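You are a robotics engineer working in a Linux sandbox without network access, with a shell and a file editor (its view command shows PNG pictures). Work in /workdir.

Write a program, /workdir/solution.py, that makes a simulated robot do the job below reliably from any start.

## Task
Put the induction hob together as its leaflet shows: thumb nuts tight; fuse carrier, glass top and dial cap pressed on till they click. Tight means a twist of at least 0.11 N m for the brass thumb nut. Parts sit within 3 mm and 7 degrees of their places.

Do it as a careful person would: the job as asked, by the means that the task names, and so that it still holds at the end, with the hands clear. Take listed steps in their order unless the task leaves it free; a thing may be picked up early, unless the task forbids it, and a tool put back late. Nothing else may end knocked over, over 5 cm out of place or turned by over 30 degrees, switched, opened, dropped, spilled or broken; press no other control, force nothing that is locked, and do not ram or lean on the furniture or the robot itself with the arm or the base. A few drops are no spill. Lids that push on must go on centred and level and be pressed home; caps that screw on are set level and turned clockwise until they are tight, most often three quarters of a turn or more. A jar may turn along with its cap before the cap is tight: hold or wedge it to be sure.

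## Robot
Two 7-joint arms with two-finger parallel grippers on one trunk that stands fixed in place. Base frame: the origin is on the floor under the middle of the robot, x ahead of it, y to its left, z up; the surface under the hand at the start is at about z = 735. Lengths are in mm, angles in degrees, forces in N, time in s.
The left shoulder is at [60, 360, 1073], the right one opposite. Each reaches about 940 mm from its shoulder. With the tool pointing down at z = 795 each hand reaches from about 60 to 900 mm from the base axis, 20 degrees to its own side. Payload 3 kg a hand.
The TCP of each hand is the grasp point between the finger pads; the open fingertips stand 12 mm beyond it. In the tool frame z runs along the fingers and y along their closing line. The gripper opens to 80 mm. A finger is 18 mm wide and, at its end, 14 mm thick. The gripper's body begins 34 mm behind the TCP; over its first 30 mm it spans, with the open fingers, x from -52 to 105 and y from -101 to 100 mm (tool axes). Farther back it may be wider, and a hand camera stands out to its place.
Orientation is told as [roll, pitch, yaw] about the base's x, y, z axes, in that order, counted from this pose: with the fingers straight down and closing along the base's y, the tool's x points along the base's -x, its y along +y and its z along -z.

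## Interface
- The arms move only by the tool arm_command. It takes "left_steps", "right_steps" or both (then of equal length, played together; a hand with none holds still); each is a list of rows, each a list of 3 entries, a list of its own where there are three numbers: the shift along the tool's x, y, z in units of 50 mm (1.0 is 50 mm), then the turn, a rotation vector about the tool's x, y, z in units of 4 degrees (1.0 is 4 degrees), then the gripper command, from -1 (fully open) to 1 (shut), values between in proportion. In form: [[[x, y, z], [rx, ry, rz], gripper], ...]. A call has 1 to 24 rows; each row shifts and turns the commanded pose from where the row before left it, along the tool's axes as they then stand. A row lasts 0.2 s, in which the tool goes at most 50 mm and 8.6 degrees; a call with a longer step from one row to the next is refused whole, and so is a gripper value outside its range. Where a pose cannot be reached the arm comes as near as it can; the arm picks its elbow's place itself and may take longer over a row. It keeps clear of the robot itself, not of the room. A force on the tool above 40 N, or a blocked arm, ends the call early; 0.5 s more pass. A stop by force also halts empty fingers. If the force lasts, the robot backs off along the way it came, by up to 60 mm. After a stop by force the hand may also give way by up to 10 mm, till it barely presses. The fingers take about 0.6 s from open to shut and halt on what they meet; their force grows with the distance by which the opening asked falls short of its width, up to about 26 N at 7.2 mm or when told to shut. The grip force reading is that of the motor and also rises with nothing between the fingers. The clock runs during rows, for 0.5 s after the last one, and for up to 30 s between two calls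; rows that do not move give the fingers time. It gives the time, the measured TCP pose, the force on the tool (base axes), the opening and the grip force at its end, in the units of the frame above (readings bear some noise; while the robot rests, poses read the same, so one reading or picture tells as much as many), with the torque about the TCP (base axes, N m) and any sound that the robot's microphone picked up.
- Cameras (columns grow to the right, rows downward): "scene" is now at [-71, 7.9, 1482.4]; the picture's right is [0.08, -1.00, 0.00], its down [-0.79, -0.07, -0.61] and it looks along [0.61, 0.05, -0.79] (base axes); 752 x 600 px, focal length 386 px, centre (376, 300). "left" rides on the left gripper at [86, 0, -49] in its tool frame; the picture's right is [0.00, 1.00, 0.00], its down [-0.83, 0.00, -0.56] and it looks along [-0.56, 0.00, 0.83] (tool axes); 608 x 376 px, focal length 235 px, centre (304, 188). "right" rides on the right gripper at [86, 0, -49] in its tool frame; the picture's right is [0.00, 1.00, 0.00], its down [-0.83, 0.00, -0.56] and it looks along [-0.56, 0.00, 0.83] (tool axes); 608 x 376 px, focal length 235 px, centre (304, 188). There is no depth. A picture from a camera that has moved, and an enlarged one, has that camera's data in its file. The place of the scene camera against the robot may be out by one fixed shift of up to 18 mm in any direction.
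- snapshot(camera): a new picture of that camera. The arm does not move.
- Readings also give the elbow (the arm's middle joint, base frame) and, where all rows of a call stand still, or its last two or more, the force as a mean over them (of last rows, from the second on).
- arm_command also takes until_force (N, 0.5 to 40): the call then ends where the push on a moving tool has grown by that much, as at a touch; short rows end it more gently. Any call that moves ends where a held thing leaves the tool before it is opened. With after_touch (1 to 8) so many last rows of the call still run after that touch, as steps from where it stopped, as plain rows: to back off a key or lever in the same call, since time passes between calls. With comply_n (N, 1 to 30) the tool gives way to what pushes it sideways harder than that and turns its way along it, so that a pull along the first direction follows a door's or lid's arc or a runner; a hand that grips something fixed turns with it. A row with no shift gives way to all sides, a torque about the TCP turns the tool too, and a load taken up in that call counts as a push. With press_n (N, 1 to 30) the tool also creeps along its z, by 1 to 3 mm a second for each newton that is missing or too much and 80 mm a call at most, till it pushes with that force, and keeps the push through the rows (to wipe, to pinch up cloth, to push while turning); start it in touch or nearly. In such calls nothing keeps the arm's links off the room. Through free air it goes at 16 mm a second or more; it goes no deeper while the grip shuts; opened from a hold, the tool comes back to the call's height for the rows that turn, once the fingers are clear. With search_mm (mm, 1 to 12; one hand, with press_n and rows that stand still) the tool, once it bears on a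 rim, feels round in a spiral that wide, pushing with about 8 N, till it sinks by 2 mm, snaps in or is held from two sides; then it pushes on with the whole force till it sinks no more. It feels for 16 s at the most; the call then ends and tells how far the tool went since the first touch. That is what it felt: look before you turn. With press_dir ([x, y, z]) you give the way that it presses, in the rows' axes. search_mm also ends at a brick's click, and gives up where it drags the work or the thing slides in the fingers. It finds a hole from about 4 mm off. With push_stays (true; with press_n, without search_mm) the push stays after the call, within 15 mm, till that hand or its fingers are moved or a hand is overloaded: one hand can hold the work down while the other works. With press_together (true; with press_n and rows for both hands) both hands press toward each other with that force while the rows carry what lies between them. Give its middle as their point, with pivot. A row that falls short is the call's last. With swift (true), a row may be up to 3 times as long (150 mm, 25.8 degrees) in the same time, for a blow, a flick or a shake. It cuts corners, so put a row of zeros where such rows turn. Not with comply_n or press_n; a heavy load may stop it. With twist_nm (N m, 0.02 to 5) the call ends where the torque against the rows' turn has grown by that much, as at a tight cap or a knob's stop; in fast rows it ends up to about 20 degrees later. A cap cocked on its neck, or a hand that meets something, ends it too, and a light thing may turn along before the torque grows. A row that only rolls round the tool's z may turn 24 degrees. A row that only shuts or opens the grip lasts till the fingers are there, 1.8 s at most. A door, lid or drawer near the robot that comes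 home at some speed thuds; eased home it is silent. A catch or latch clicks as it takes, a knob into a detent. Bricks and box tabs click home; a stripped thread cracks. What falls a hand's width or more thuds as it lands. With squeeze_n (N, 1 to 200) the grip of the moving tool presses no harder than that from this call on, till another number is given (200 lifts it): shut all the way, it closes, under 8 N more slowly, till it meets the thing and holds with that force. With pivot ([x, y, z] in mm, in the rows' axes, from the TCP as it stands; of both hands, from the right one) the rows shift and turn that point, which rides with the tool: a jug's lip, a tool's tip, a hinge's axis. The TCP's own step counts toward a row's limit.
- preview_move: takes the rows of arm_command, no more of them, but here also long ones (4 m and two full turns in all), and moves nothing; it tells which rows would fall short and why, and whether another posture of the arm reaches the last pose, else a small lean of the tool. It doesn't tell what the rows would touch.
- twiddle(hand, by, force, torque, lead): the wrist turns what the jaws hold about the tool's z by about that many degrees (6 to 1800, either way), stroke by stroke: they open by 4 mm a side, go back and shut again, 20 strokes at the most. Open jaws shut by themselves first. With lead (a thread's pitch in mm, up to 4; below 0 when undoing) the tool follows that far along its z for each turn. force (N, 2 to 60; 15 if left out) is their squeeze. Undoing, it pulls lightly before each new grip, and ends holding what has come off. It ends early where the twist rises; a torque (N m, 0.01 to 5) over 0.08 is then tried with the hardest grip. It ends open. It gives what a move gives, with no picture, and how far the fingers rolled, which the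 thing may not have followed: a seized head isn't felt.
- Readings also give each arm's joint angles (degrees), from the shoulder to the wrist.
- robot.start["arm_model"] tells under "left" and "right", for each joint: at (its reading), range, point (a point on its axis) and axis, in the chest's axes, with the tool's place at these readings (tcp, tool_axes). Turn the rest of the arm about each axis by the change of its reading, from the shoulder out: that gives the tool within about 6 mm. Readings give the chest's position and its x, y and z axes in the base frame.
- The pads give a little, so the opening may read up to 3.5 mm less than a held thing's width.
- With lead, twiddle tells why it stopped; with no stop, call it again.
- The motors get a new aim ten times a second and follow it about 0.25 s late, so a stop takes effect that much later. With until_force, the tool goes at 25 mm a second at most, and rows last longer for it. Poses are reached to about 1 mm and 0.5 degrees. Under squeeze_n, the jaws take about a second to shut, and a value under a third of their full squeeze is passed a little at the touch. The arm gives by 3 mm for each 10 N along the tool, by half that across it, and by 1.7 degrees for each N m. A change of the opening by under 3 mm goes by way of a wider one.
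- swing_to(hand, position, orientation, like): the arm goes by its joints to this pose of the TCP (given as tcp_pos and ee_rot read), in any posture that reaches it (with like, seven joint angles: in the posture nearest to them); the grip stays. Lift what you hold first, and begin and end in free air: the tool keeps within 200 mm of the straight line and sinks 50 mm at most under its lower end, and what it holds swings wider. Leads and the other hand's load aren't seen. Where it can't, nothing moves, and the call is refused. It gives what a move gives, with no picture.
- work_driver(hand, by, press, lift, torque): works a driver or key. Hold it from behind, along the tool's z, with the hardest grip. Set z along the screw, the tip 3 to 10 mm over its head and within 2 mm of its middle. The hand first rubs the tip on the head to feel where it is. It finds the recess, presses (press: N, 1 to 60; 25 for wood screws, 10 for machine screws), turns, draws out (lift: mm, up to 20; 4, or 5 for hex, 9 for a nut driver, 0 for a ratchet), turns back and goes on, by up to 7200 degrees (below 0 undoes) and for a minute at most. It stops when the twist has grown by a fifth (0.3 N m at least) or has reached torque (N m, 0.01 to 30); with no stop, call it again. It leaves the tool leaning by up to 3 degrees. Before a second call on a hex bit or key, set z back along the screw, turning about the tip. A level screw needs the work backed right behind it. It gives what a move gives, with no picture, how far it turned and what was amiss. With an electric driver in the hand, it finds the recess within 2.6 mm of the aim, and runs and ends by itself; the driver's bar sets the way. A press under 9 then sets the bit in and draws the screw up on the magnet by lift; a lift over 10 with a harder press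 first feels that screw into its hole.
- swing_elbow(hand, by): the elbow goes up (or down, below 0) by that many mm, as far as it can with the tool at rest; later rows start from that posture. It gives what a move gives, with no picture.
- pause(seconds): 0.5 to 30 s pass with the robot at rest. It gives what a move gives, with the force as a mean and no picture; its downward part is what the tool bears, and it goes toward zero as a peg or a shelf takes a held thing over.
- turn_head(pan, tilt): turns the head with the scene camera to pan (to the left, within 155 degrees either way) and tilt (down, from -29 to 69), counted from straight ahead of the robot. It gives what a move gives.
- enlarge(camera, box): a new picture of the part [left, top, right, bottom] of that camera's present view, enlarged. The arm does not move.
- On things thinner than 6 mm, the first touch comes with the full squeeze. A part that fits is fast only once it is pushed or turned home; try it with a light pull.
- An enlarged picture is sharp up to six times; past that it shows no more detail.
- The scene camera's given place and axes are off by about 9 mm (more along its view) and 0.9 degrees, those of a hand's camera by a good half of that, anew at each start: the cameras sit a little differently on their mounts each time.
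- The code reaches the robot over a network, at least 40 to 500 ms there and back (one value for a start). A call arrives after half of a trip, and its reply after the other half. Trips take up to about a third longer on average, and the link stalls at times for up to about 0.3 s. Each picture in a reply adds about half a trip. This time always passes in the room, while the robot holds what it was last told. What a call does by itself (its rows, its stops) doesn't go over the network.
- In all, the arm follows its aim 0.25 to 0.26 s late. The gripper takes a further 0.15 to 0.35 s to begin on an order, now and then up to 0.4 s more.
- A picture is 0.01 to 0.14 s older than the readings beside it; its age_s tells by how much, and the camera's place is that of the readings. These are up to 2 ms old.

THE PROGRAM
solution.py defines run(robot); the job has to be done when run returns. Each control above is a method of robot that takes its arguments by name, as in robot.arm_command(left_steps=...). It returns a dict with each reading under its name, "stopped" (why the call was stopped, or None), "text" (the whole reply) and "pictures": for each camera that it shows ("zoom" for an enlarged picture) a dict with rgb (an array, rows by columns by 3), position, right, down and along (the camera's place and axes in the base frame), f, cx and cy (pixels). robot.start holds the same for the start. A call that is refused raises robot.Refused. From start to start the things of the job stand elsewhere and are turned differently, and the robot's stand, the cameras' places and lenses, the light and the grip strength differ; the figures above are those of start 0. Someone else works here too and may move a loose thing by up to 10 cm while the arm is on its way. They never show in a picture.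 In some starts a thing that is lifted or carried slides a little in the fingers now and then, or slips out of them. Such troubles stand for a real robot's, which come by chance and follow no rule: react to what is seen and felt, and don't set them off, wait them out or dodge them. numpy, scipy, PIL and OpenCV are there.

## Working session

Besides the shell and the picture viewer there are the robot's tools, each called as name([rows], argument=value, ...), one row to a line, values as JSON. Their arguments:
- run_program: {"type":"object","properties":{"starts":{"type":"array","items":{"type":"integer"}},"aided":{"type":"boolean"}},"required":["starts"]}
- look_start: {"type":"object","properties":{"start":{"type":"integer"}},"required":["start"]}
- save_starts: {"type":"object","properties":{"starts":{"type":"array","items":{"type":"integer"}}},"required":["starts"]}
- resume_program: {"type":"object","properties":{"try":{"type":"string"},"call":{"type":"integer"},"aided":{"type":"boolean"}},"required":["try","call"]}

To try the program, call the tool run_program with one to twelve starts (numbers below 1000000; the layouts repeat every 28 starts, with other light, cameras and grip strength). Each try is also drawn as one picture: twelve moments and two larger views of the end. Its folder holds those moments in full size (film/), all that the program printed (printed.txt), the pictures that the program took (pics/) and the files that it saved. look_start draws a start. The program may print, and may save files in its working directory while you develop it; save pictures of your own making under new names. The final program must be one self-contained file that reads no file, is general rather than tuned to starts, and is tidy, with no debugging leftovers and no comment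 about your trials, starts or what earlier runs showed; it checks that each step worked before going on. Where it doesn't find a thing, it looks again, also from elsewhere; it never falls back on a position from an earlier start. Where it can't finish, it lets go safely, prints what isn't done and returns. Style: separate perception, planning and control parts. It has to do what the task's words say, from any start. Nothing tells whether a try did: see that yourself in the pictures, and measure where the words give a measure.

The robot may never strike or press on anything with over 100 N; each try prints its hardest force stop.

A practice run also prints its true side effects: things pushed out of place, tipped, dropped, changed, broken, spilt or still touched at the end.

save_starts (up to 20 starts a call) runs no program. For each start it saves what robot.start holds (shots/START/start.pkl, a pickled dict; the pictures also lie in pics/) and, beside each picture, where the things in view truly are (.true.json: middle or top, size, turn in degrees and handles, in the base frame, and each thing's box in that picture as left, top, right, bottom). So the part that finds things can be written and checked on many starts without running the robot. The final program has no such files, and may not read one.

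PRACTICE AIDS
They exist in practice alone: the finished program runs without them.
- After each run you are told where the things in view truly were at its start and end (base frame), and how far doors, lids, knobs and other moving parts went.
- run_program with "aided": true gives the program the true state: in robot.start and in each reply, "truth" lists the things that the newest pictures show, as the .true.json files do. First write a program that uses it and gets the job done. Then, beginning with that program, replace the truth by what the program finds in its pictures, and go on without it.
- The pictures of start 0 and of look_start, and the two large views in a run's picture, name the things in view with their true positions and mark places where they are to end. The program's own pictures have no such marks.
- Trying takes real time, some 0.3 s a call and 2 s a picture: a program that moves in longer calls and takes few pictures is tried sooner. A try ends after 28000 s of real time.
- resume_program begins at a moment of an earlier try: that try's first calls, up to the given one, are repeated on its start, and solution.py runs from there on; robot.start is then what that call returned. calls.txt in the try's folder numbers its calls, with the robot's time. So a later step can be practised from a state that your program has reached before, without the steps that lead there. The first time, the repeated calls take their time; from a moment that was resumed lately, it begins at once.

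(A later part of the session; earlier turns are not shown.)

```bash
cd /workdir; cat src/a_geometry.py src/b_shapes.py
```

```text
"""Assembles an induction hob with a two-armed robot.

The file has five parts: geometry, the shapes of the things, perception, planning and control.
The job itself, in the leaflet's order, comes last. Lengths are in mm and angles in degrees.
"""
import functools
import itertools
from dataclasses import dataclass, field

import cv2
import numpy as np
from scipy import ndimage
from scipy.spatial.transform import Rotation

# ======================================================================================
# Geometry. A pose is a 4 x 4 matrix.
# ======================================================================================

UP = np.array([0.0, 0.0, 1.0])
TOOL_DOWN = np.diag([-1.0, 1.0, -1.0])


def pose_of(position=(0, 0, 0), rotation=None):
    pose = np.eye(4)
    pose[:3, 3] = position
    if rotation is not None:
        pose[:3, :3] = rotation
    return pose


def turn(axis, degrees):
    """Rotation matrix about 'x', 'y' or 'z'."""
    c, s = np.cos(np.radians(degrees)), np.sin(np.radians(degrees))
    return np.array({"x": [[1, 0, 0], [0, c, -s], [0, s, c]],
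                     "y": [[c, 0, s], [0, 1, 0], [-s, 0, c]],
                     "z": [[c, -s, 0], [s, c, 0], [0, 0, 1]]}[axis], float)


def flat_pose(x, y, z, yaw=0.0):
    return pose_of((x, y, z), turn("z", yaw))


def from_rotvec(radians):
    return Rotation.from_rotvec(radians).as_matrix()


def to_rotvec(rotation):
    return Rotation.from_matrix(rotation).as_rotvec()


def inverse(pose):
    return pose_of(-pose[:3, :3].T @ pose[:3, 3], pose[:3, :3].T)


def apply(pose, points):
    return np.asarray(points, float) @ pose[:3, :3].T + pose[:3, 3]


def shifted(pose, shift):
    return pose_of(pose[:3, 3] + shift, pose[:3, :3])


def raised(pose, height):
    return shifted(pose, height * UP)


def unit(vectors):
    vectors = np.asarray(vectors, float)
    return vectors / np.maximum(np.linalg.norm(vectors, axis=-1, keepdims=True), 1e-9)


def heading(degrees):
    return np.array([np.cos(np.radians(degrees)), np.sin(np.radians(degrees)), 0.0])


def bearing(vector):
    return float(np.degrees(np.arctan2(vector[1], vector[0])))


def yaw_of(pose):
    return bearing(pose[:3, 0])


def tilt_of(pose):
    return float(np.degrees(np.arccos(np.clip(pose[2, 2], -1, 1))))


def wrap(degrees, period=360.0):
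    return (degrees + period / 2) % period - period / 2


def distance(a, b):
    return float(np.linalg.norm(a[:3, 3] - b[:3, 3]))


def angle_between(a, b):
    return float(np.degrees(np.arccos(np.clip((np.trace(a[:3, :3].T @ b[:3, :3]) - 1) / 2, -1, 1))))


def blend(a, b, share):
    rotvec = to_rotvec(a[:3, :3].T @ b[:3, :3])
    return pose_of(a[:3, 3] + share * (b[:3, 3] - a[:3, 3]), a[:3, :3] @ from_rotvec(share * rotvec))


def spaced(low, high, step):
    """Evenly spread values that keep half a step from both ends."""
    count = max(1, int(round(abs(high - low) / step)))
    return low + (np.arange(count) + 0.5) / count * (high - low)


# ======================================================================================
# Shapes. Each thing is a set of boxes and upright cylinders; z = 0 is its lowest point.
# ======================================================================================

@dataclass
class Solid:
    """A box or a cylinder. A flat one is a hole or a print: it has an outline but no bulk."""
    pose: np.ndarray
    half: np.ndarray
    tone: str
    round: bool = False
    bevel: float = 0.0

    @property
    def flat(self):
        return self.half[2] == 0

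    def corners(self):
        rim = [heading(a)[:2] for a in range(0, 360, 15)] if self.round else itertools.product((1, -1), repeat=2)
        return apply(self.pose, np.array([(x, y, z) for x, y in rim for z in (1, -1)]) * self.half)

    def gap(self, points):
        """Distance of points from the solid, below zero inside it."""
        local = (points - self.pose[:3, 3]) @ self.pose[:3, :3]
        over = np.abs(local) - self.half
        if self.round:
            over = np.stack([np.hypot(local[..., 0], local[..., 1]) - self.half[0], over[..., 2]], -1)
        return np.linalg.norm(np.maximum(over, 0), axis=-1) + np.minimum(over.max(-1), 0)

    def hides(self, points, eye, shrink=0.15):
        """Which of the points the solid hides from the eye."""
        start = (points - self.pose[:3, 3]) @ self.pose[:3, :3]
        way = (eye - self.pose[:3, 3]) @ self.pose[:3, :3] - start
        way[np.abs(way) < 1e-9] = 1e-9
        half = np.maximum(self.half - shrink, 0.01)
        one, other = (-half - start) / way, (half - start) / way
        enter, leave = np.minimum(one, other), np.maximum(one, other)
        if self.round:
            a = (way[:, :2] ** 2).sum(1)
            b = (way[:, :2] * start[:, :2]).sum(1)
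            root = b * b - a * ((start[:, :2] ** 2).sum(1) - half[0] ** 2)
            span = np.where(root > 0, np.sqrt(np.abs(root)), -1e9)
            enter[:, :2], leave[:, :2] = ((-b - span) / a)[:, None], ((-b + span) / a)[:, None]
        return np.maximum(enter.max(1), 0) < np.minimum(leave.min(1), 1)

    def edges(self, step):
        """Points along the edges, with the normals of the two faces that meet there."""
        rows = []
        if self.round:
            for angle in spaced(0, 360, min(30, np.degrees(step / self.half[0]))):
                out = heading(angle)
                for side in (1,) if self.flat else (1, -1):
                    rows.append((out * self.half[0] + side * self.half[2] * UP, side * UP, out))
        else:
            axes = np.eye(3)
            for along, a, b in ((0, 2, 1), (1, 2, 0)) + (() if self.flat else ((2, 0, 1),)):
                for sign_a, sign_b in itertools.product((1,) if self.flat else (1, -1), (1, -1)):
                    corner = sign_a * self.half[a] * axes[a] + sign_b * self.half[b] * axes[b]
                    rows += [(corner + t * axes[along], sign_a * axes[a], sign_b * axes[b])
                             for t in spaced(-self.half[along], self.half[along], step)]
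        points, first, second = np.array(rows).transpose(1, 0, 2)
        return apply(self.pose, points), first @ self.pose[:3, :3].T, second @ self.pose[:3, :3].T

    def skin(self, step):
        """Points spread over the faces, with their normals."""
        hx, hy, hz = self.half
        rows = [((x, y, side * hz), side * UP) for side in ((1,) if self.flat else (1, -1))
                for x in spaced(-hx, hx, step) for y in spaced(-hy, hy, step)
                if not self.round or np.hypot(x, y) < hx]
        for z in () if self.flat else spaced(-hz, hz, step):
            if self.round:
                rows += [(heading(a) * hx + z * UP, heading(a))
                         for a in spaced(0, 360, min(90, np.degrees(step / hx)))]
            else:
                rows += [((s * hx, y, z), (s, 0, 0)) for s in (1, -1) for y in spaced(-hy, hy, step)]
                rows += [((x, s * hy, z), (0, s, 0)) for s in (1, -1) for x in spaced(-hx, hx, step)]
        points, normals = np.array(rows, float).transpose(1, 0, 2)
        return apply(self.pose, points), normals @ self.pose[:3, :3].T


def box(x0, x1, y0, y1, z0, z1, tone, bevel=0.4, frame=None):
    pose = pose_of(((x0 + x1) / 2, (y0 + y1) / 2, (z0 + z1) / 2))
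    half = np.abs([x1 - x0, y1 - y0, z1 - z0]) / 2
    return Solid(pose if frame is None else frame @ pose, half, tone, False, bevel)


def rod(x, y, radius, z0, z1, tone, bevel=0.0):
    return Solid(pose_of((x, y, (z0 + z1) / 2)), np.array([radius, radius, (z1 - z0) / 2]), tone, True, bevel)


def disc(x, y, radius, z, tone="hole"):
    return rod(x, y, radius, z, z, tone)


def patch(x0, x1, y0, y1, z, tone):
    return box(x0, x1, y0, y1, z, z, tone, 0.0)


class Shape:
    """The solids of a thing, with sample points on their visible edges and faces."""

    def __init__(self, solids, step):
        self.solids, self.step = solids, step
        self.bulk = [s for s in solids if not s.flat]
        parts = [self._true_edges(index, solid) for index, solid in enumerate(solids)]
        self.edge, self.first, self.second, self.bevel, self.weight, self.owner = map(np.concatenate, zip(*parts))
        parts = [self._true_skin(solid) for solid in solids]
        self.skin, self.normal, self.tone = map(np.concatenate, zip(*parts))
        self.cloud = np.vstack([self.edge, self.skin])
        self.low, self.high = self.cloud.min(0), self.cloud.max(0)
        self.centre = (self.low + self.high) / 2
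        self.radius = float(np.linalg.norm(self.cloud - self.centre, axis=1).max())

    def gap(self, points):
        return np.min([solid.gap(points) for solid in self.bulk], axis=0)

    def hides(self, points, eye):
        return np.any([solid.hides(points, eye) for solid in self.bulk], axis=0)

    def _true_edges(self, index, solid):
        """Drops the edges that lie inside the thing or between faces that look alike."""
        points, first, second = solid.edges(self.step)
        if solid.flat:
            keep = self.gap(points + 0.3 * first) > 0
            weight = np.full(len(points), 0.6 if solid.tone == "hole" else 1.0)
            bevel = np.full(len(points), -1.0)
        else:
            a, b, both = (self.gap(points + 0.1 * way) < 0
                          for way in (first - second, second - first, first + second))
            convex, hollow = ~(a | b | both), both & (a ^ b)
            keep, weight = convex | hollow, np.where(convex, 1.0, 0.6)
            bevel = np.where(convex, solid.bevel, -1.0)
        return tuple(v[keep] for v in (points, first, second, bevel, weight, np.full(len(points), index)))

    def _true_skin(self, solid):
        points, normals = solid.skin(2.2 * self.step)
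        keep = self.gap(points + 0.2 * normals) > 0
        for other in self.solids:
            if other.flat and other is not solid:
                keep &= other.gap(points) > 0.3
        return points[keep], normals[keep], np.full(keep.sum(), solid.tone, dtype="U8")

    def outline(self, eye):
        """The edges as seen from the eye: points, tangents, weights and the solid of each."""
        sight = unit(eye - self.edge)
        facing_a, facing_b = (sight * self.first).sum(1), (sight * self.second).sum(1)
        tangent = np.cross(self.first, self.second)
        rim = (facing_a > 0) != (facing_b > 0)
        middle = self.first + self.second
        across = unit(np.cross(tangent, sight))
        across *= np.sign((across * middle).sum(1, keepdims=True))
        inset = np.where(rim[:, None], across, unit(middle)) - middle
        points = self.edge + np.maximum(self.bevel, 0)[:, None] * inset
        weight = self.weight * np.where(rim | (self.bevel < 0), 1.0, 0.4)
        seen = (facing_a > 0.05) | ((facing_b > 0.05) & (self.bevel >= 0)) | (self.bevel < 0)
        rows = [(self.edge[seen], points[seen], tangent[seen], weight[seen], self.owner[seen])]
        for index, solid in enumerate(self.solids):
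            away = (eye - solid.pose[:3, 3])[:2]
            if solid.round and not solid.flat and np.linalg.norm(away) > 1.5 * solid.half[0]:
                spread = np.degrees(np.arccos(solid.half[0] / np.linalg.norm(away)))
                flank = np.array([solid.pose[:3, 3] + heading(bearing(away) + side * spread) * solid.half[0] + z * UP
                                  for side in (1, -1) for z in spaced(-solid.half[2], solid.half[2], self.step)])
                share = min(1.0, 2 * np.linalg.norm(away) / np.linalg.norm(eye - solid.pose[:3, 3]))
                rows.append((flank, flank, np.tile(UP, (len(flank), 1)), np.full(len(flank), share),
                             np.full(len(flank), index)))
        corner, *rest = map(np.concatenate, zip(*rows))
        seen = ~self.hides(corner, eye)
        return tuple(v[seen] for v in rest)
```

```bash
cd /workdir; cat src/c_models.py
```

```text
COIL_AT = np.array([-28.0, 0.0])
EARS = (25.0, 180.0, -70.0)
STUDS = [COIL_AT + 92 * heading(angle)[:2] for angle in EARS]


def base_solids():
    wall = dict(tone="dark", bevel=0.8)
    solids = [box(-146, 146, -108, 108, 4, 7, **wall),
              box(-146, 146, -108, -105, 7, 44, **wall), box(143, 146, -105, 105, 7, 44, **wall),
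              box(-146, 56.8, 105, 108, 7, 44, **wall), box(83.2, 146, 105, 108, 7, 44, **wall),
              box(56.8, 83.2, 105, 108, 7, 16, **wall),
              box(-146, -143, -105, -90.2, 7, 44, **wall), box(-146, -143, -19.8, 105, 7, 44, **wall),
              box(-146, -143, -90.2, -19.8, 7, 11.5, **wall),
              rod(45, -35, 1.2, 8.5, 22, "metal"), rod(45, -35, 6, 7, 8.5, "dark"),
              disc(45, -35, 48, 19, "dark"), disc(45, -35, 45.4, 19, "dark")]
    for x, y in STUDS:
        solids += [rod(x, y, 6.2, 7, 38, "dark"), rod(x, y, 2, 38, 52, "white", 1.0)]
    for y in (-72, 60):
        solids += [box(108, 134, y - 5, y + 5, 7, 44, "dark"), rod(121, y, 2.1, 44, 52, "white", 1.5)]
    for x in (-11, 101):
        solids += [box(x - 5, x + 5, -44, -26, 7, 25.5, "dark"), rod(x, -35, 2.1, 25.5, 33.5, "white", 1.5)]
    for x in (-44, -92):
        solids.append(rod(x, 6, 2.1, 7, 16.5, "white", 1.5))
    for x, y, pin in ((-119, 35, True), (19, 91, True), (19, 35, False), (-119, 91, False)):
        solids += [rod(x, y, 4.5, 7, 12, "dark")] + [rod(x, y, 2.1, 12, 19.3, "white", 1.5)] * pin
    return solids


def rotor_solids():
    solids = [rod(0, 0, 15, 0, 16, "grey"), disc(0, 0, 2.3, 16)]
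    for k, side in itertools.product(range(7), (1, -1)):
        frame = pose_of((0, 0, 4.5), turn("z", k * 360 / 7) @ turn("x", 25) @ turn("z", 11 * side))
        solids.append(box(14, 42.5, -7 * side, 1.4 * side, -0.5, 0.5, "grey", 0, frame))
    return solids


def bracket_solids():
    return [box(-63, 63, -10, 10, 0, 4, "dark"), rod(0, 0, 17, 0, 12, "dark", 1.2), disc(0, 0, 13, 12.2, "white"),
            disc(-56, 0, 2.5, 4), disc(56, 0, 2.5, 4)]


def guide_solids():
    return [box(-36, 36, -9, 9, 0, 3, "white"), box(-36, 36, 5, 9, 3, 27, "white"),
            disc(-24, -2, 2.5, 3), disc(24, -2, 2.5, 3)]


def main_board_solids():
    return [box(-75, 75, -35, 35, 0, 2, "yellow", 0), box(-32.5, 1, -22.5, -5, 2, 23.2, "dark", 1.2),
            box(17.2, 51, 15.7, 28.2, 2, 19.5, "dark", 1.2), box(-61.7, -43.5, -20, -4, 2, 16, "wood", 1.0),
            rod(-38, -28, 4, 2, 13, "dark"), rod(-3.6, 19.6, 11.5, 2, 9.2, "copper", 4),
            box(-58.5, -21.5, 12.4, 15.5, 2, 9, "white"), box(-58.5, -21.5, 28.5, 31.6, 2, 9, "white"),
            box(-58.5, -55.5, 15.5, 28.5, 2, 9, "white"), box(-24.5, -21.5, 15.5, 28.5, 2, 9, "white"),
            disc(69, 28, 3.1, 2), disc(-69, -28, 3.1, 2), disc(16, -12, 2.4, 2), disc(56, -12, 2.4, 2)]


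def fuse_solids():
    return [box(-15, 15, -6, 6, 0, 19, "red", 0.8), patch(-10, 10, -2, 2, 19.2, "white")]


def sink_solids():
    solids = [box(-28, 28, -17, 17, 6, 11, "metal"), rod(-20, 0, 1.8, 0, 6, "metal"), rod(20, 0, 1.8, 0, 6, "metal")]
    return solids + [box(x - 1.15, x + 1.15, -17, 17, 11, 27, "metal") for x in np.linspace(-26.9, 26.9, 8)]


def grille_solids():
    return [box(-1.9, 1.9, -34.6, 34.6, 0, 24, "grey")] + [
        box(1.9 * sx, 6 * sx, 30 * sy, 40 * sy, 0, 24, "grey", 0.8) for sx in (1, -1) for sy in (1, -1)]


def inlet_solids():
    return [box(-16.6, 16.6, -11.5, 4.5, 0, 20, "grey", 0.8), box(-12.7, 12.7, 4.5, 8.3, 0, 20, "grey"),
            box(-16.6, 16.6, 8.3, 11.5, 0, 20, "grey", 0.8),
            box(-7.4, -6.6, -8.2, -3.2, 20, 21.5, "brass", 0), box(6.6, 7.4, -8.2, -3.2, 20, 21.5, "brass", 0)]


def coil_solids():
    solids = [rod(0, 0, 78, 0, 8, "dark", 0.5), disc(0, 0, 74.8, 8, "copper"),
              rod(0, 0, 17, 8, 17, "dark"), disc(0, 0, 7.5, 17)]
    for angle in EARS:
        solids += [box(76, 101, -8, 8, 0, 4, "dark", frame=flat_pose(0, 0, 0, angle)),
                   disc(*92 * heading(angle)[:2], 2.4, 4)]
    return solids + [box(17, 75, -6.3, 6.3, 8, 8.3, "dark", 0, flat_pose(0, 0, 0, 60 * k)) for k in range(6)]


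def sensor_solids():
    return [rod(0, 0, 11, 9, 16.6, "white"), rod(0, 0, 7, 0, 9, "white"), disc(0, 0, 7, 16.9, "metal")]


def nut_solids():
    return [rod(0, 0, 9, 0, 12, "brass"), disc(0, 0, 2.3, 12)]


def key_board_solids():
    return [box(-17, 17, -85, 85, 0, 2, "green", 0), box(-8, 8, -18, 2, 2, 13, "white", 0.8),
            box(-8, 8, -50, -34, 2, 13, "metal"), rod(0, -42, 3, 13, 34.5, "metal", 1.5),
            disc(0, 60, 3, 2), disc(0, -72, 3, 2), disc(0, 44, 1.7, 2), disc(0, 16, 1.7, 2)]


def display_solids():
    return [box(-9.8, 9.8, -18.8, 18.8, 5.8, 18, "white", 0.3), patch(-9.5, 9.5, -18.5, 18.5, 18, "red"),
            rod(0, -14, 1.2, 0, 5.8, "metal"), rod(0, 14, 1.2, 0, 5.8, "metal")]


def glass_solids():
    return [box(-156.2, 156.2, -118.1, 118.1, 0, 30.5, "grey", 0.5), patch(-143, 143, -105, 105, 30.5, "glass"),
            disc(121, -42, 4.7, 30.5), patch(110, 132, 10.5, 48.7, 30.5, "glass"), disc(-28, 0, 82.6, 30.5, "glass")]


def cap_solids():
    return [rod(0, 0, 16.2, 0, 14.6, "metal", 0.3), rod(0, 0, 14.5, 14.6, 16.2, "metal")]


def rack_solids():
    return [box(-95, 95, -25, 25, 0, 10, "wood", 0.6), disc(54.5, 0, 7.5, 10), disc(-1, -14, 1.8, 10), disc(-1, 14, 1.8, 10)]


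def rest_solids():
    return [box(x - 10, x + 10, -122, 122, 0, 28, "wood") for x in (-80, 80)] + [box(-70, 70, -14, 14, 0, 9, "wood")]


def leaflet_solids():
    """The leaning sheet and its foot; x runs along the lower edge and y to the back."""
    return [box(-210, 210, -1, 1, 0, 298, "print", 0, pose_of((0, -95.5, 0), turn("x", -28))),
            box(-210, 210, -90, 96.5, 0, 2, "white", 0)]


def gripper_solids(opening):
    """The hand in its tool frame: body, cable box, camera and its arm, then the two fingers."""
    solids = [box(-21, 21, -102, 102, -112, -35, "white"), box(-53, -21, -17, 17, -82, -43, "dark"),
              box(-17, 17, -20, 20, -31, 0, "dark", frame=pose_of((86, 0, -54), turn("y", -34))),
              box(20, 85, -8, 8, -100, -68, "dark")]
    for side in (1, -1):
        inner = side * opening / 2
        slant = pose_of((0, inner + side * 10.5, -6.5), turn("x", side * 31))
        solids += [box(-9, 9, inner, inner + side * 14, -6.5, 11.7, "dark"),
                   box(-10, 10, -4, 4, -22, 0, "white", frame=slant),
                   box(-10.5, 10.5, inner + side * 10, inner + side * 27, -35, -23, "white")]
    return solids


SHAPES = {name: Shape(build(), step) for name, build, step in (
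    ("base", base_solids, 3.0), ("rotor", rotor_solids, 2.0), ("bracket", bracket_solids, 2.0),
    ("guide", guide_solids, 1.6), ("main board", main_board_solids, 2.0), ("fuse", fuse_solids, 1.0),
    ("sink", sink_solids, 2.0), ("grille", grille_solids, 1.5), ("inlet", inlet_solids, 1.0),
    ("coil", coil_solids, 3.0), ("sensor", sensor_solids, 1.0), ("nut", nut_solids, 0.8),
    ("key board", key_board_solids, 2.0), ("display", display_solids, 1.2), ("glass", glass_solids, 4.0),
    ("cap", cap_solids, 1.2), ("rack", rack_solids, 3.0),
    ("rest", rest_solids, 4.0), ("leaflet", leaflet_solids, 8.0))}



@functools.lru_cache(maxsize=None)
def hand_shape(opening):
    return Shape(gripper_solids(opening), 6.0)


@functools.lru_cache(maxsize=None)
def hand_points(opening):
    """Points over the hand: dense on the fingers, sparse on the rest."""
    clouds = [np.vstack([solid.corners, solid.edges(step)[0], solid.skin(step)[0]])
              for solid in gripper_solids(opening) for step in [3.0 if solid.half.max() < 15 else 7.0]]
    points = np.vstack(clouds)
    return points[points[:, 2] > -100]
```

```bash
cd /workdir; cat src/d_vision.py src/e_find.py
```

```text
# ======================================================================================
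# Perception: pictures, and the fitting of shapes to their edges
# ======================================================================================

@dataclass(eq=False)
class Body:
    """A thing at a pose."""
    kind: str
    pose: np.ndarray
    shape: Shape = None

    def __post_init__(self):
        self.shape = self.shape or SHAPES[self.kind]

    @property
    def centre(self):
        return apply(self.pose, self.shape.centre)

    @property
    def cloud(self):
        return apply(self.pose, self.shape.cloud)

    def hides(self, points, eye):
        back = inverse(self.pose)
        way, start = eye - points, self.centre - points
        share = np.clip((start * way).sum(1) / (way * way).sum(1), 0, 1)
        near = np.linalg.norm(start - share[:, None] * way, axis=1) < self.shape.radius
        hidden = np.zeros(len(points), bool)
        if near.any():
            hidden[near] = self.shape.hides(apply(back, points[near]), apply(back, eye))
        return hidden


@dataclass(eq=False)
class Mount:
    """How a camera really sits, against the place that its pictures state."""
    offset: np.ndarray = field(default_factory=lambda: np.eye(4))


class Picture:
    def __init__(self, data, mount, screens=()):
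        """Screens are bodies that move with the camera and hide things from it: the fingers."""
        self.rgb = np.ascontiguousarray(data["rgb"])
        axes = Rotation.from_matrix(np.array([data["right"], data["down"], data["along"]]).T).as_matrix()
        self.stated = pose_of(data["position"], axes)
        self.focal, self.middle = data["f"], np.array([data["cx"], data["cy"]]) - 0.5
        self.mount, self.screens = mount, list(screens)
        self._slopes = None

    @property
    def pose(self):
        return self.stated @ self.mount.offset

    @property
    def eye(self):
        return self.pose[:3, 3]

    def project(self, points):
        local = apply(inverse(self.pose), points)
        return self.middle + self.focal * local[..., :2] / np.maximum(local[..., 2:], 1.0)

    def on_plane(self, pixels, z):
        flat = (np.asarray(pixels, float) - self.middle) / self.focal
        rays = np.concatenate([flat, np.ones_like(flat[..., :1])], -1) @ self.pose[:3, :3].T
        return self.eye + rays * ((z - self.eye[2]) / np.minimum(rays[..., 2:], -1e-3))

    def holds(self, pixels, margin=2):
        size = np.array(self.rgb.shape[1::-1])
        return np.all((pixels > margin) & (pixels < size - 1 - margin), axis=-1)

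    def shows(self, points, others=()):
        seen = self.holds(self.project(points))
        for body in itertools.chain(self.screens, others):
            seen[seen] = ~body.hides(points[seen], self.eye)
        return seen

    @property
    def slopes(self):
        """Colour gradients along columns and rows, with the shadows lifted."""
        if self._slopes is None:
            smooth = cv2.GaussianBlur(np.sqrt(self.rgb.astype(np.float32) + 12) * 16, (0, 0), 0.8)
            self._slopes = [cv2.Scharr(smooth, cv2.CV_32F, dx, 1 - dx, scale=1 / 32) for dx in (1, 0)]
        return self._slopes


def sample(image, pixels, fill=0):
    pixels = pixels.astype(np.float32)
    return cv2.remap(image, pixels[..., 0], pixels[..., 1], cv2.INTER_LINEAR, borderValue=fill)


class EdgeMatch:
    """The visible edge points of a body in one picture, each with the picture's edges across it."""

    def __init__(self, body, picture, others, reach):
        self.body, self.picture = body, picture
        local, tangent, weight, owner = body.shape.outline(apply(inverse(body.pose), picture.eye))
        points = apply(body.pose, local)
        pixels = picture.project(points)
        along = picture.project(apply(body.pose, local + 0.1 * tangent)) - pixels
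        self.whole = weight.sum()
        depth = apply(inverse(picture.pose), points)[:, 2]
        scale = np.maximum(depth, 1.0) / picture.focal
        slant = np.linalg.norm(along, axis=1) * scale / 0.1
        seen = picture.shows(points, [b for b in others if b is not body]) & (slant > 0.25)
        self.local, self.pixels, self.scale, self.owner = local[seen], pixels[seen], scale[seen], owner[seen]
        self.weight = weight[seen] * np.minimum(slant[seen], 1.0)
        self.tangent = unit(along[seen])
        self.normal = self.tangent[:, ::-1] * (1, -1)
        self.offsets, self.strength = self._find(reach) if seen.any() else (np.zeros((0, 1)), np.zeros((0, 1)))

    def _find(self, reach):
        span = int(np.ceil(reach / np.median(self.scale))) + 3
        steps = np.arange(-span, span + 1.0)
        grid = self.pixels[:, None] + steps[:, None] * self.normal[:, None]
        gx, gy = (sum(sample(image, grid + t * self.tangent[:, None]) for t in (-1.5, 0, 1.5)) / 3
                  for image in self.picture.slopes)
        across, along = (np.sqrt(((gx * way[:, :1, None] + gy * way[:, 1:, None]) ** 2).mean(2))
                         for way in (self.normal, self.tangent))
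        before, here, after = across[:, :-2], across[:, 1:-1], across[:, 2:]
        peak = (here >= before) & (here > after) & (here > 0.9) & (along[:, 1:-1] < 0.55 * here)
        fine = 0.5 * (before - after) / np.minimum(before - 2 * here + after, -1e-6)
        return steps[1:-1] + np.where(peak, fine, 0), np.where(peak, here / (here + 4.0), 0)

    def misses(self, reach):
        """For each point: how far the likeliest edge is off (mm), and how much that counts."""
        moved = ((self.picture.project(apply(self.body.pose, self.local)) - self.pixels) * self.normal).sum(1)
        miss = (self.offsets - moved[:, None]) * self.scale[:, None]
        width = np.maximum(0.6 * reach, 0.9 * self.scale)[:, None]
        liking = self.strength * np.exp(-0.5 * (miss / width) ** 2)
        rows, best = np.arange(len(miss)), liking.argmax(1)
        return miss[rows, best], liking[rows, best]

    def jacobians(self):
        """Change of the misses with a small shift and turn of the body, and of the camera."""
        camera = self.picture.pose
        world = apply(self.body.pose, self.local)
        seen = apply(inverse(camera), world)
        by_seen = np.c_[self.normal, -(self.normal * seen[:, :2]).sum(1) / seen[:, 2]]
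        by_world = by_seen @ camera[:3, :3].T
        return (np.c_[by_world, np.cross(world - self.body.pose[:3, 3], by_world)],
                -np.c_[by_seen, np.cross(seen, by_seen)])


@dataclass
class Belief:
    """What is known of a pose before the fit: its spread (mm, degrees) along and about given axes."""
    spread: tuple
    axes: np.ndarray = field(default_factory=lambda: np.eye(3))

    @property
    def root(self):
        spread = np.array(self.spread, float) * np.repeat([1, np.pi / 180], 3)
        return np.kron(np.eye(2), self.axes.T) / spread[:, None]


LYING = Belief((20, 20, 0.05, 0.03, 0.03, 20))
LOOSE = Belief((20, 20, 3, 3, 3, 20))
MOUNTED = Belief((5, 5, 5, 0.6, 0.6, 0.6))


@dataclass
class Support:
    """How much of a body's outline is in view, and the share of that which the pictures bear out."""
    seen: float
    borne: float


def fit(beliefs, pictures, others=(), reaches=(2.0, 1.0, 0.5, 0.35), mounts=()):
    """Moves the bodies (and the given camera mounts) till their edges lie on those of the pictures."""
    bodies = list(beliefs)
    slot = {item: slice(6 * k, 6 * k + 6) for k, item in enumerate([*bodies, *mounts])}
    first = {body: body.pose for body in bodies}
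    others = [*bodies, *(b for b in others if b not in beliefs)]
    for reach in reaches:
        matches = [EdgeMatch(b, p, others, 1.5 * reach) for b in bodies for p in pictures]
        for _ in range(4):
            normal, pull = np.zeros((6 * len(slot),) * 2), np.zeros(6 * len(slot))
            for match in matches:
                miss, liking = match.misses(reach)
                rows = np.zeros((len(miss), len(pull)))
                rows[:, slot[match.body]], by_camera = match.jacobians()
                if match.picture.mount in slot:
                    rows[:, slot[match.picture.mount]] = by_camera
                weight = liking * match.weight / (0.3 ** 2 + match.scale ** 2)
                normal += rows.T @ (rows * weight[:, None])
                pull += rows.T @ (weight * miss)
            for item, at in slot.items():
                now, then, root = ((item.pose, first[item], beliefs[item].root) if item in beliefs
                                   else (item.offset, np.eye(4), MOUNTED.root))
                strayed = np.r_[now[:3, 3] - then[:3, 3], to_rotvec(now[:3, :3] @ then[:3, :3].T)]
                normal[at, at] += root.T @ root
                pull[at] -= root.T @ root @ strayed
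            step = np.linalg.solve(normal, pull)
            for item, at in slot.items():
                shift, rotation = step[at][:3], from_rotvec(step[at][3:])
                if item in beliefs:
                    item.pose = pose_of(item.pose[:3, 3] + shift, rotation @ item.pose[:3, :3])
                else:
                    item.offset = item.offset @ pose_of(shift, rotation)
    return {body: support([m for m in matches if m.body is body]) for body in bodies}


def support(matches):
    borne = sum((m.weight * (m.misses(0.7)[1] > 0.14)).sum() for m in matches)
    seen = sum(m.weight.sum() for m in matches)
    return Support(seen / max(sum(m.whole for m in matches), 1e-6), borne / max(seen, 1e-6))



@dataclass
class Table:
    """The table top: a rectangle whose x axis points away from the robot."""
    pose: np.ndarray
    half: np.ndarray

    @property
    def z(self):
        return self.pose[2, 3]

    def outline(self, margin=0.0, far=None):
        x, y = self.half + margin
        back = x if far is None else self.half[0] + far
        return apply(self.pose, [(-x, -y, 0), (back, -y, 0), (back, y, 0), (-x, y, 0)])

    def inset(self, points):
        """How far each point lies inside the table's edge."""
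        return (self.half - np.abs(apply(inverse(self.pose), points)[..., :2])).min(-1)
```

```bash
cd /workdir; cat src/f_reach.py src/g_relief.py
```

```text
# ======================================================================================
# Planning: what the arms reach and what the hands would touch
# ======================================================================================

CAMERA_IN_TOOL = pose_of((86, 0, -49.5), turn("y", -34.2) @ turn("z", 90))


@dataclass
class Posture:
    """An arm's joint angles for one pose of its tool, and how far they are from being strained."""
    joints: np.ndarray
    elbow: np.ndarray
    wrist: np.ndarray
    slack: float
    strain: float


class Reach:
    """Inverse kinematics of one arm, for postures with the elbow up."""
    UPPER, FORE, OFFSET, WRIST_SIDE, WRIST_BACK = 316.0, 384.0, 82.5, 88.0, 207.0

    def __init__(self, side, model, chest):
        self.sign = 1 if side == "right" else -1
        self.shoulder = np.add(chest, model["point"][0])
        self.limits = np.array(model["range"], float)

    def span(self, point):
        return float(np.linalg.norm((np.asarray(point) - self.shoulder)[:2]))

    def polar(self, tool, joints):
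        """A pose as span, bearing, height, lean and twist: the terms in which the arm moves smoothly."""
        outward = bearing(tool[:3, 3] - self.shoulder)
        lean = lean_of(tool)
        about = outward - self.sign * joints[6]
        twist = about + wrap(yaw_of(lean.T @ tool[:3, :3] @ TOOL_DOWN) - about)
        tip = turn("z", -outward) @ to_rotvec(lean)
        return np.array([self.span(tool[:3, 3]), outward, tool[2, 3], tip[0], tip[1], twist])

    def from_polar(self, polar):
        span, outward, z, *tip, twist = polar
        lean = from_rotvec(turn("z", outward) @ [*tip, 0])
        return pose_of((*(self.shoulder + span * heading(outward))[:2], z), lean @ turn("z", twist) @ TOOL_DOWN)

    def arc(self, start, start_joints, goal, goal_joints):
        """Poses round the shoulder from start to goal, turning the way that the last joint allows."""
        a, b = self.polar(start, start_joints), self.polar(goal, goal_joints)
        count = int(max(distance(start, goal) / 42, (abs(b[5] - a[5]) + np.degrees(np.linalg.norm((b - a)[3:5]))) / 8))
        return [self.from_polar(a + share * (b - a)) for share in np.linspace(0, 1, count + 2)[1:]]

    def solve(self, tool):
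        """The least strained posture that reaches the pose, or None."""
        def dot(a, b):
            return (a * b).sum(-1)

        def swept(a, b, axis):
            return np.degrees(np.arctan2(dot(np.cross(a, b), axis), dot(a, b)))

        x, y, z = tool[:3, :3].T
        outward = tool[:3, 3] - self.shoulder
        roll = np.degrees(np.arctan2(outward @ y, -outward @ x)) + np.tile(np.arange(-120, 121, 6.0), 2)
        side = -np.outer(np.cos(np.radians(roll)), x) + np.outer(np.sin(np.radians(roll)), y)
        wrist = tool[:3, 3] - self.WRIST_BACK * z - self.WRIST_SIDE * side
        length = np.linalg.norm(self.shoulder - wrist, axis=1)
        home = (self.shoulder - wrist) / length[:, None]
        upper, fore = np.hypot(self.UPPER, self.OFFSET), np.hypot(self.FORE, self.OFFSET)
        kink_upper, kink_fore = np.arctan2(self.OFFSET, self.UPPER), np.arctan2(self.OFFSET, self.FORE)
        at_wrist = np.arccos(np.clip((length ** 2 + fore ** 2 - upper ** 2) / (2 * length * fore), -1, 1))
        at_elbow = np.arccos(np.clip((upper ** 2 + fore ** 2 - length ** 2) / (2 * upper * fore), -1, 1))
        share = np.cos(at_wrist + kink_fore) / np.maximum(np.hypot(dot(home, side), home @ z), 1e-6)
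        branch = np.repeat([1, -1], len(roll) // 2)
        bend = np.arctan2(-home @ z, -dot(home, side)) + branch * np.arccos(np.clip(share, -1, 1))
        back = -np.cos(bend)[:, None] * side - np.sin(bend)[:, None] * z
        hinge = unit(np.cross(home, back))
        elbow = wrist + fore * (np.cos(at_wrist)[:, None] * home + np.sin(at_wrist)[:, None] * np.cross(hinge, home))
        chord = unit(elbow - self.shoulder)
        arm = np.cos(kink_upper) * chord - np.sin(kink_upper) * np.cross(hinge, chord)
        ahead = np.where(dot(arm[:, :2], -home[:, :2]) >= 0, 1.0, -1.0)
        pan = np.arctan2(ahead * arm[:, 1], ahead * arm[:, 0])
        pitch_axis = np.stack([-np.sin(pan), np.cos(pan), 0 * pan], 1)
        joints = np.stack([
            self.sign * np.degrees(pan), ahead * np.degrees(np.arccos(arm[:, 2])),
            self.sign * swept(pitch_axis, hinge, arm), np.degrees(np.pi - at_elbow + kink_upper + kink_fore),
            self.sign * swept(hinge, np.cross(side, z), -back), wrap(90 - np.degrees(bend) - 70) + 70,
            wrap(self.sign * roll - self.limits[6].mean()) + self.limits[6].mean()], 1)
        slack = np.minimum(joints - self.limits[:, 0], self.limits[:, 1] - joints).min(1)
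        slack = np.minimum(slack, upper + fore - length)
        lifted = unit(elbow - wrist - dot(elbow - wrist, home)[:, None] * home)[:, 2]
        level = np.linalg.norm(home[:, :2], axis=1)
        swivel = np.degrees(np.arccos(np.clip(lifted / np.maximum(level, 0.3), -1, 1)))
        good = (np.abs(share) <= 1) & (slack > 0) & (swivel < 55) & (np.abs(joints[:, 4]) < 100)
        if not good.any():
            return None
        strain = np.where(good, swivel / 60 + np.abs(joints[:, 4]) / 200 + 3 * np.exp(-slack / 8), np.inf)
        best = strain.argmin()
        return Posture(joints[best], elbow[best], wrist[best], float(slack[best]), float(strain[best]))


def lean_of(tool):
    """The least rotation that takes a tool pointing straight down to this tool's direction."""
    axis = np.cross(-UP, tool[:3, 2])
    return from_rotvec(unit(axis) * np.arctan2(np.linalg.norm(axis), -tool[2, 2]))



class Relief:
    """A height map of the table and all that stands on it, with copies grown by the safety margins.

    What lies round the table is not known: the hands stay high there, and never pass its far edge.
    """
    CORNER, SIZE = np.array([-100.0, -1200.0]), (1500, 2400)
    MARGINS = (1, 3, 6, 14)
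    OVERHANG = 160

    def __init__(self, table, bodies):
        self.table = table
        self.heights = np.full(self.SIZE, table.z + 2000, np.float32)
        self._fill(table.outline(2000, far=-5), table.z + 110)
        self._fill(table.outline(self.OVERHANG, far=-5), table.z)
        prisms = [prism for body in bodies for prism in self._prisms(body)]
        for top, points in sorted(prisms, key=lambda prism: prism[0]):
            self._fill(points, top)
        self._grown = {}

    @staticmethod
    def _prisms(body):
        for solid in body.shape.bulk:
            corners = apply(body.pose, solid.corners)
            if np.ptp(corners[:, 2]) < 60:
                yield corners[:, 2].max(), corners
            else:
                for z in np.arange(corners[:, 2].min(), corners[:, 2].max(), 8):
                    points = body.cloud
                    yield z + 8, points[points[:, 2] > z - 8]

    def _fill(self, points, top):
        cells = np.round((points[:, 1::-1] - self.CORNER[::-1]) * 16).astype(np.int32)
        cv2.fillConvexPoly(self.heights, cv2.convexHull(cells), float(top), shift=4)

    def height(self, points, margin):
        if margin not in self._grown:
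            kernel = cv2.getStructuringElement(cv2.MORPH_ELLIPSE if margin < 8 else cv2.MORPH_RECT, (2 * margin + 1,) * 2)
            self._grown[margin] = cv2.dilate(self.heights, kernel)
        cells = np.clip(np.round(points[..., :2] - self.CORNER).astype(int), 0, np.subtract(self.SIZE, 1))
        return self._grown[margin][cells[..., 0], cells[..., 1]]

    def headroom(self, points, margin):
        return float((points[:, 2] - self.height(points, margin)).min())

    def room(self, points, below=0.8):
        """The widest margin that the points keep to all sides; 0 where they would touch."""
        kept = 0
        for margin in self.MARGINS:
            if self.headroom(points, margin) < below:
                break
            kept = margin
        return kept


def arm_points(tool, posture):
    """Points on the underside of the wrist and the forearm."""
    flange = apply(tool, (0, 0, -150))
    centres = np.vstack([flange, np.linspace(apply(tool, (0, 0, -207)), posture.wrist, 2),
                         np.linspace(posture.wrist, posture.elbow, 6)[1:]])
    ball = np.array([heading(a) * np.cos(dip) - np.sin(dip) * UP for a in range(0, 360, 30) for dip in (0, 0.8)] + [-UP])
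    return (centres[:, None] + 62 * ball).reshape(-1, 3)


@dataclass
class Stance:
    """A hand at a pose that it reaches without touching anything, and what that costs in risk."""
    tool: np.ndarray
    posture: Posture
    cost: float


def stance(reach, tool, opening, relief, load=None):
    """Judges a pose of a hand, with the points of a load if given; None where it is not possible."""
    points = apply(tool, hand_points(round(opening)))
    room = relief.room(points if load is None else np.vstack([points, load]))
    posture = reach.solve(tool) if room else None
    if posture is None or posture.slack < 2 or relief.headroom(arm_points(tool, posture), 14) < 0:
        return None
    return Stance(tool, posture, posture.strain + 2.0 / room)


def arms_apart(one, other):
    lines = [np.vstack([np.linspace(s.tool[:3, 3], s.posture.wrist, 4), np.linspace(s.posture.wrist, s.posture.elbow, 6)])
             for s in (one, other)]
    return np.linalg.norm(lines[0][:, None] - lines[1], axis=-1).min() > 190


CRADLE_OPENING = 50


def cradle(corner, rotation):
    """The tool's pose, in the glass's frame, at which its open pads straddle a corner of the glass."""
    half = SHAPES["glass"].high
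    pads = sorted((np.array(list(itertools.product((-9, 9), (side * CRADLE_OPENING / 2,), (-6.5, 11.5)))) @ rotation.T
                   for side in (1, -1)), key=lambda pad: -corner[0] * pad[:, 0].mean())
    x, y = (corner[k] * (half[k] - (corner[k] * pads[k][:, k]).min()) for k in (0, 1))
    tips = [pads[k][(corner[k] * pads[k][:, k] + 0.01 * pads[k][:, 2]).argmin(), 2] for k in (0, 1)]
    return pose_of((x, y, 10.5 - np.mean(tips)), rotation)


def plan_cradles(reaches, poses, relief):
    """The cheapest two grips, at opposite corners, that hold the glass at all the poses: (cost, grips) or None."""
    def options(reach, corner):
        corners = [apply(pose, np.multiply(corner + (0,), SHAPES["glass"].high)) for pose in poses]
        farthest = int(np.argmax([reach.span(point) for point in corners]))
        outward = bearing(corners[farthest] - reach.shoulder) - yaw_of(poses[farthest])
        inward = bearing(corner) + 180
        found = []
        for lean, camera, towards in itertools.product((0, 9, 18, 27), (0, 180), (outward, outward + wrap(inward - outward) / 2)):
            off = np.radians(towards - inward)
            if (lean == 0 and towards != outward) or lean * abs(np.sin(off)) > 15 or lean * np.cos(off) < -7:
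                continue
            tipped = turn("z", towards) @ turn("y", -lean) @ turn("z", -towards)
            grip = cradle(corner, tipped @ turn("z", inward + camera) @ TOOL_DOWN)
            stances = []
            for pose in poses:
                stances.append(stance(reach, shifted(pose @ grip, -6 * pose[:3, :3] @ heading(inward)), CRADLE_OPENING, relief))
                if stances[-1] is None or reach.solve(pose @ grip) is None:
                    break
            else:
                if np.ptp([s.posture.joints[6] for s in stances]) < 170:
                    found.append((max(s.cost for s in stances) + lean / 25 + camera / 120, grip, stances))
        return min(found, key=lambda option: option[0], default=None)

    plans = []
    for corner in itertools.product((1, -1), repeat=2):
        left = options(reaches[0], corner)
        right = left and options(reaches[1], (-corner[0], -corner[1]))
        if right and all(map(arms_apart, left[2], right[2])):
            plans.append((left[0] + right[0], (left[1], right[1])))
    return min(plans, key=lambda plan: plan[0], default=None)
```

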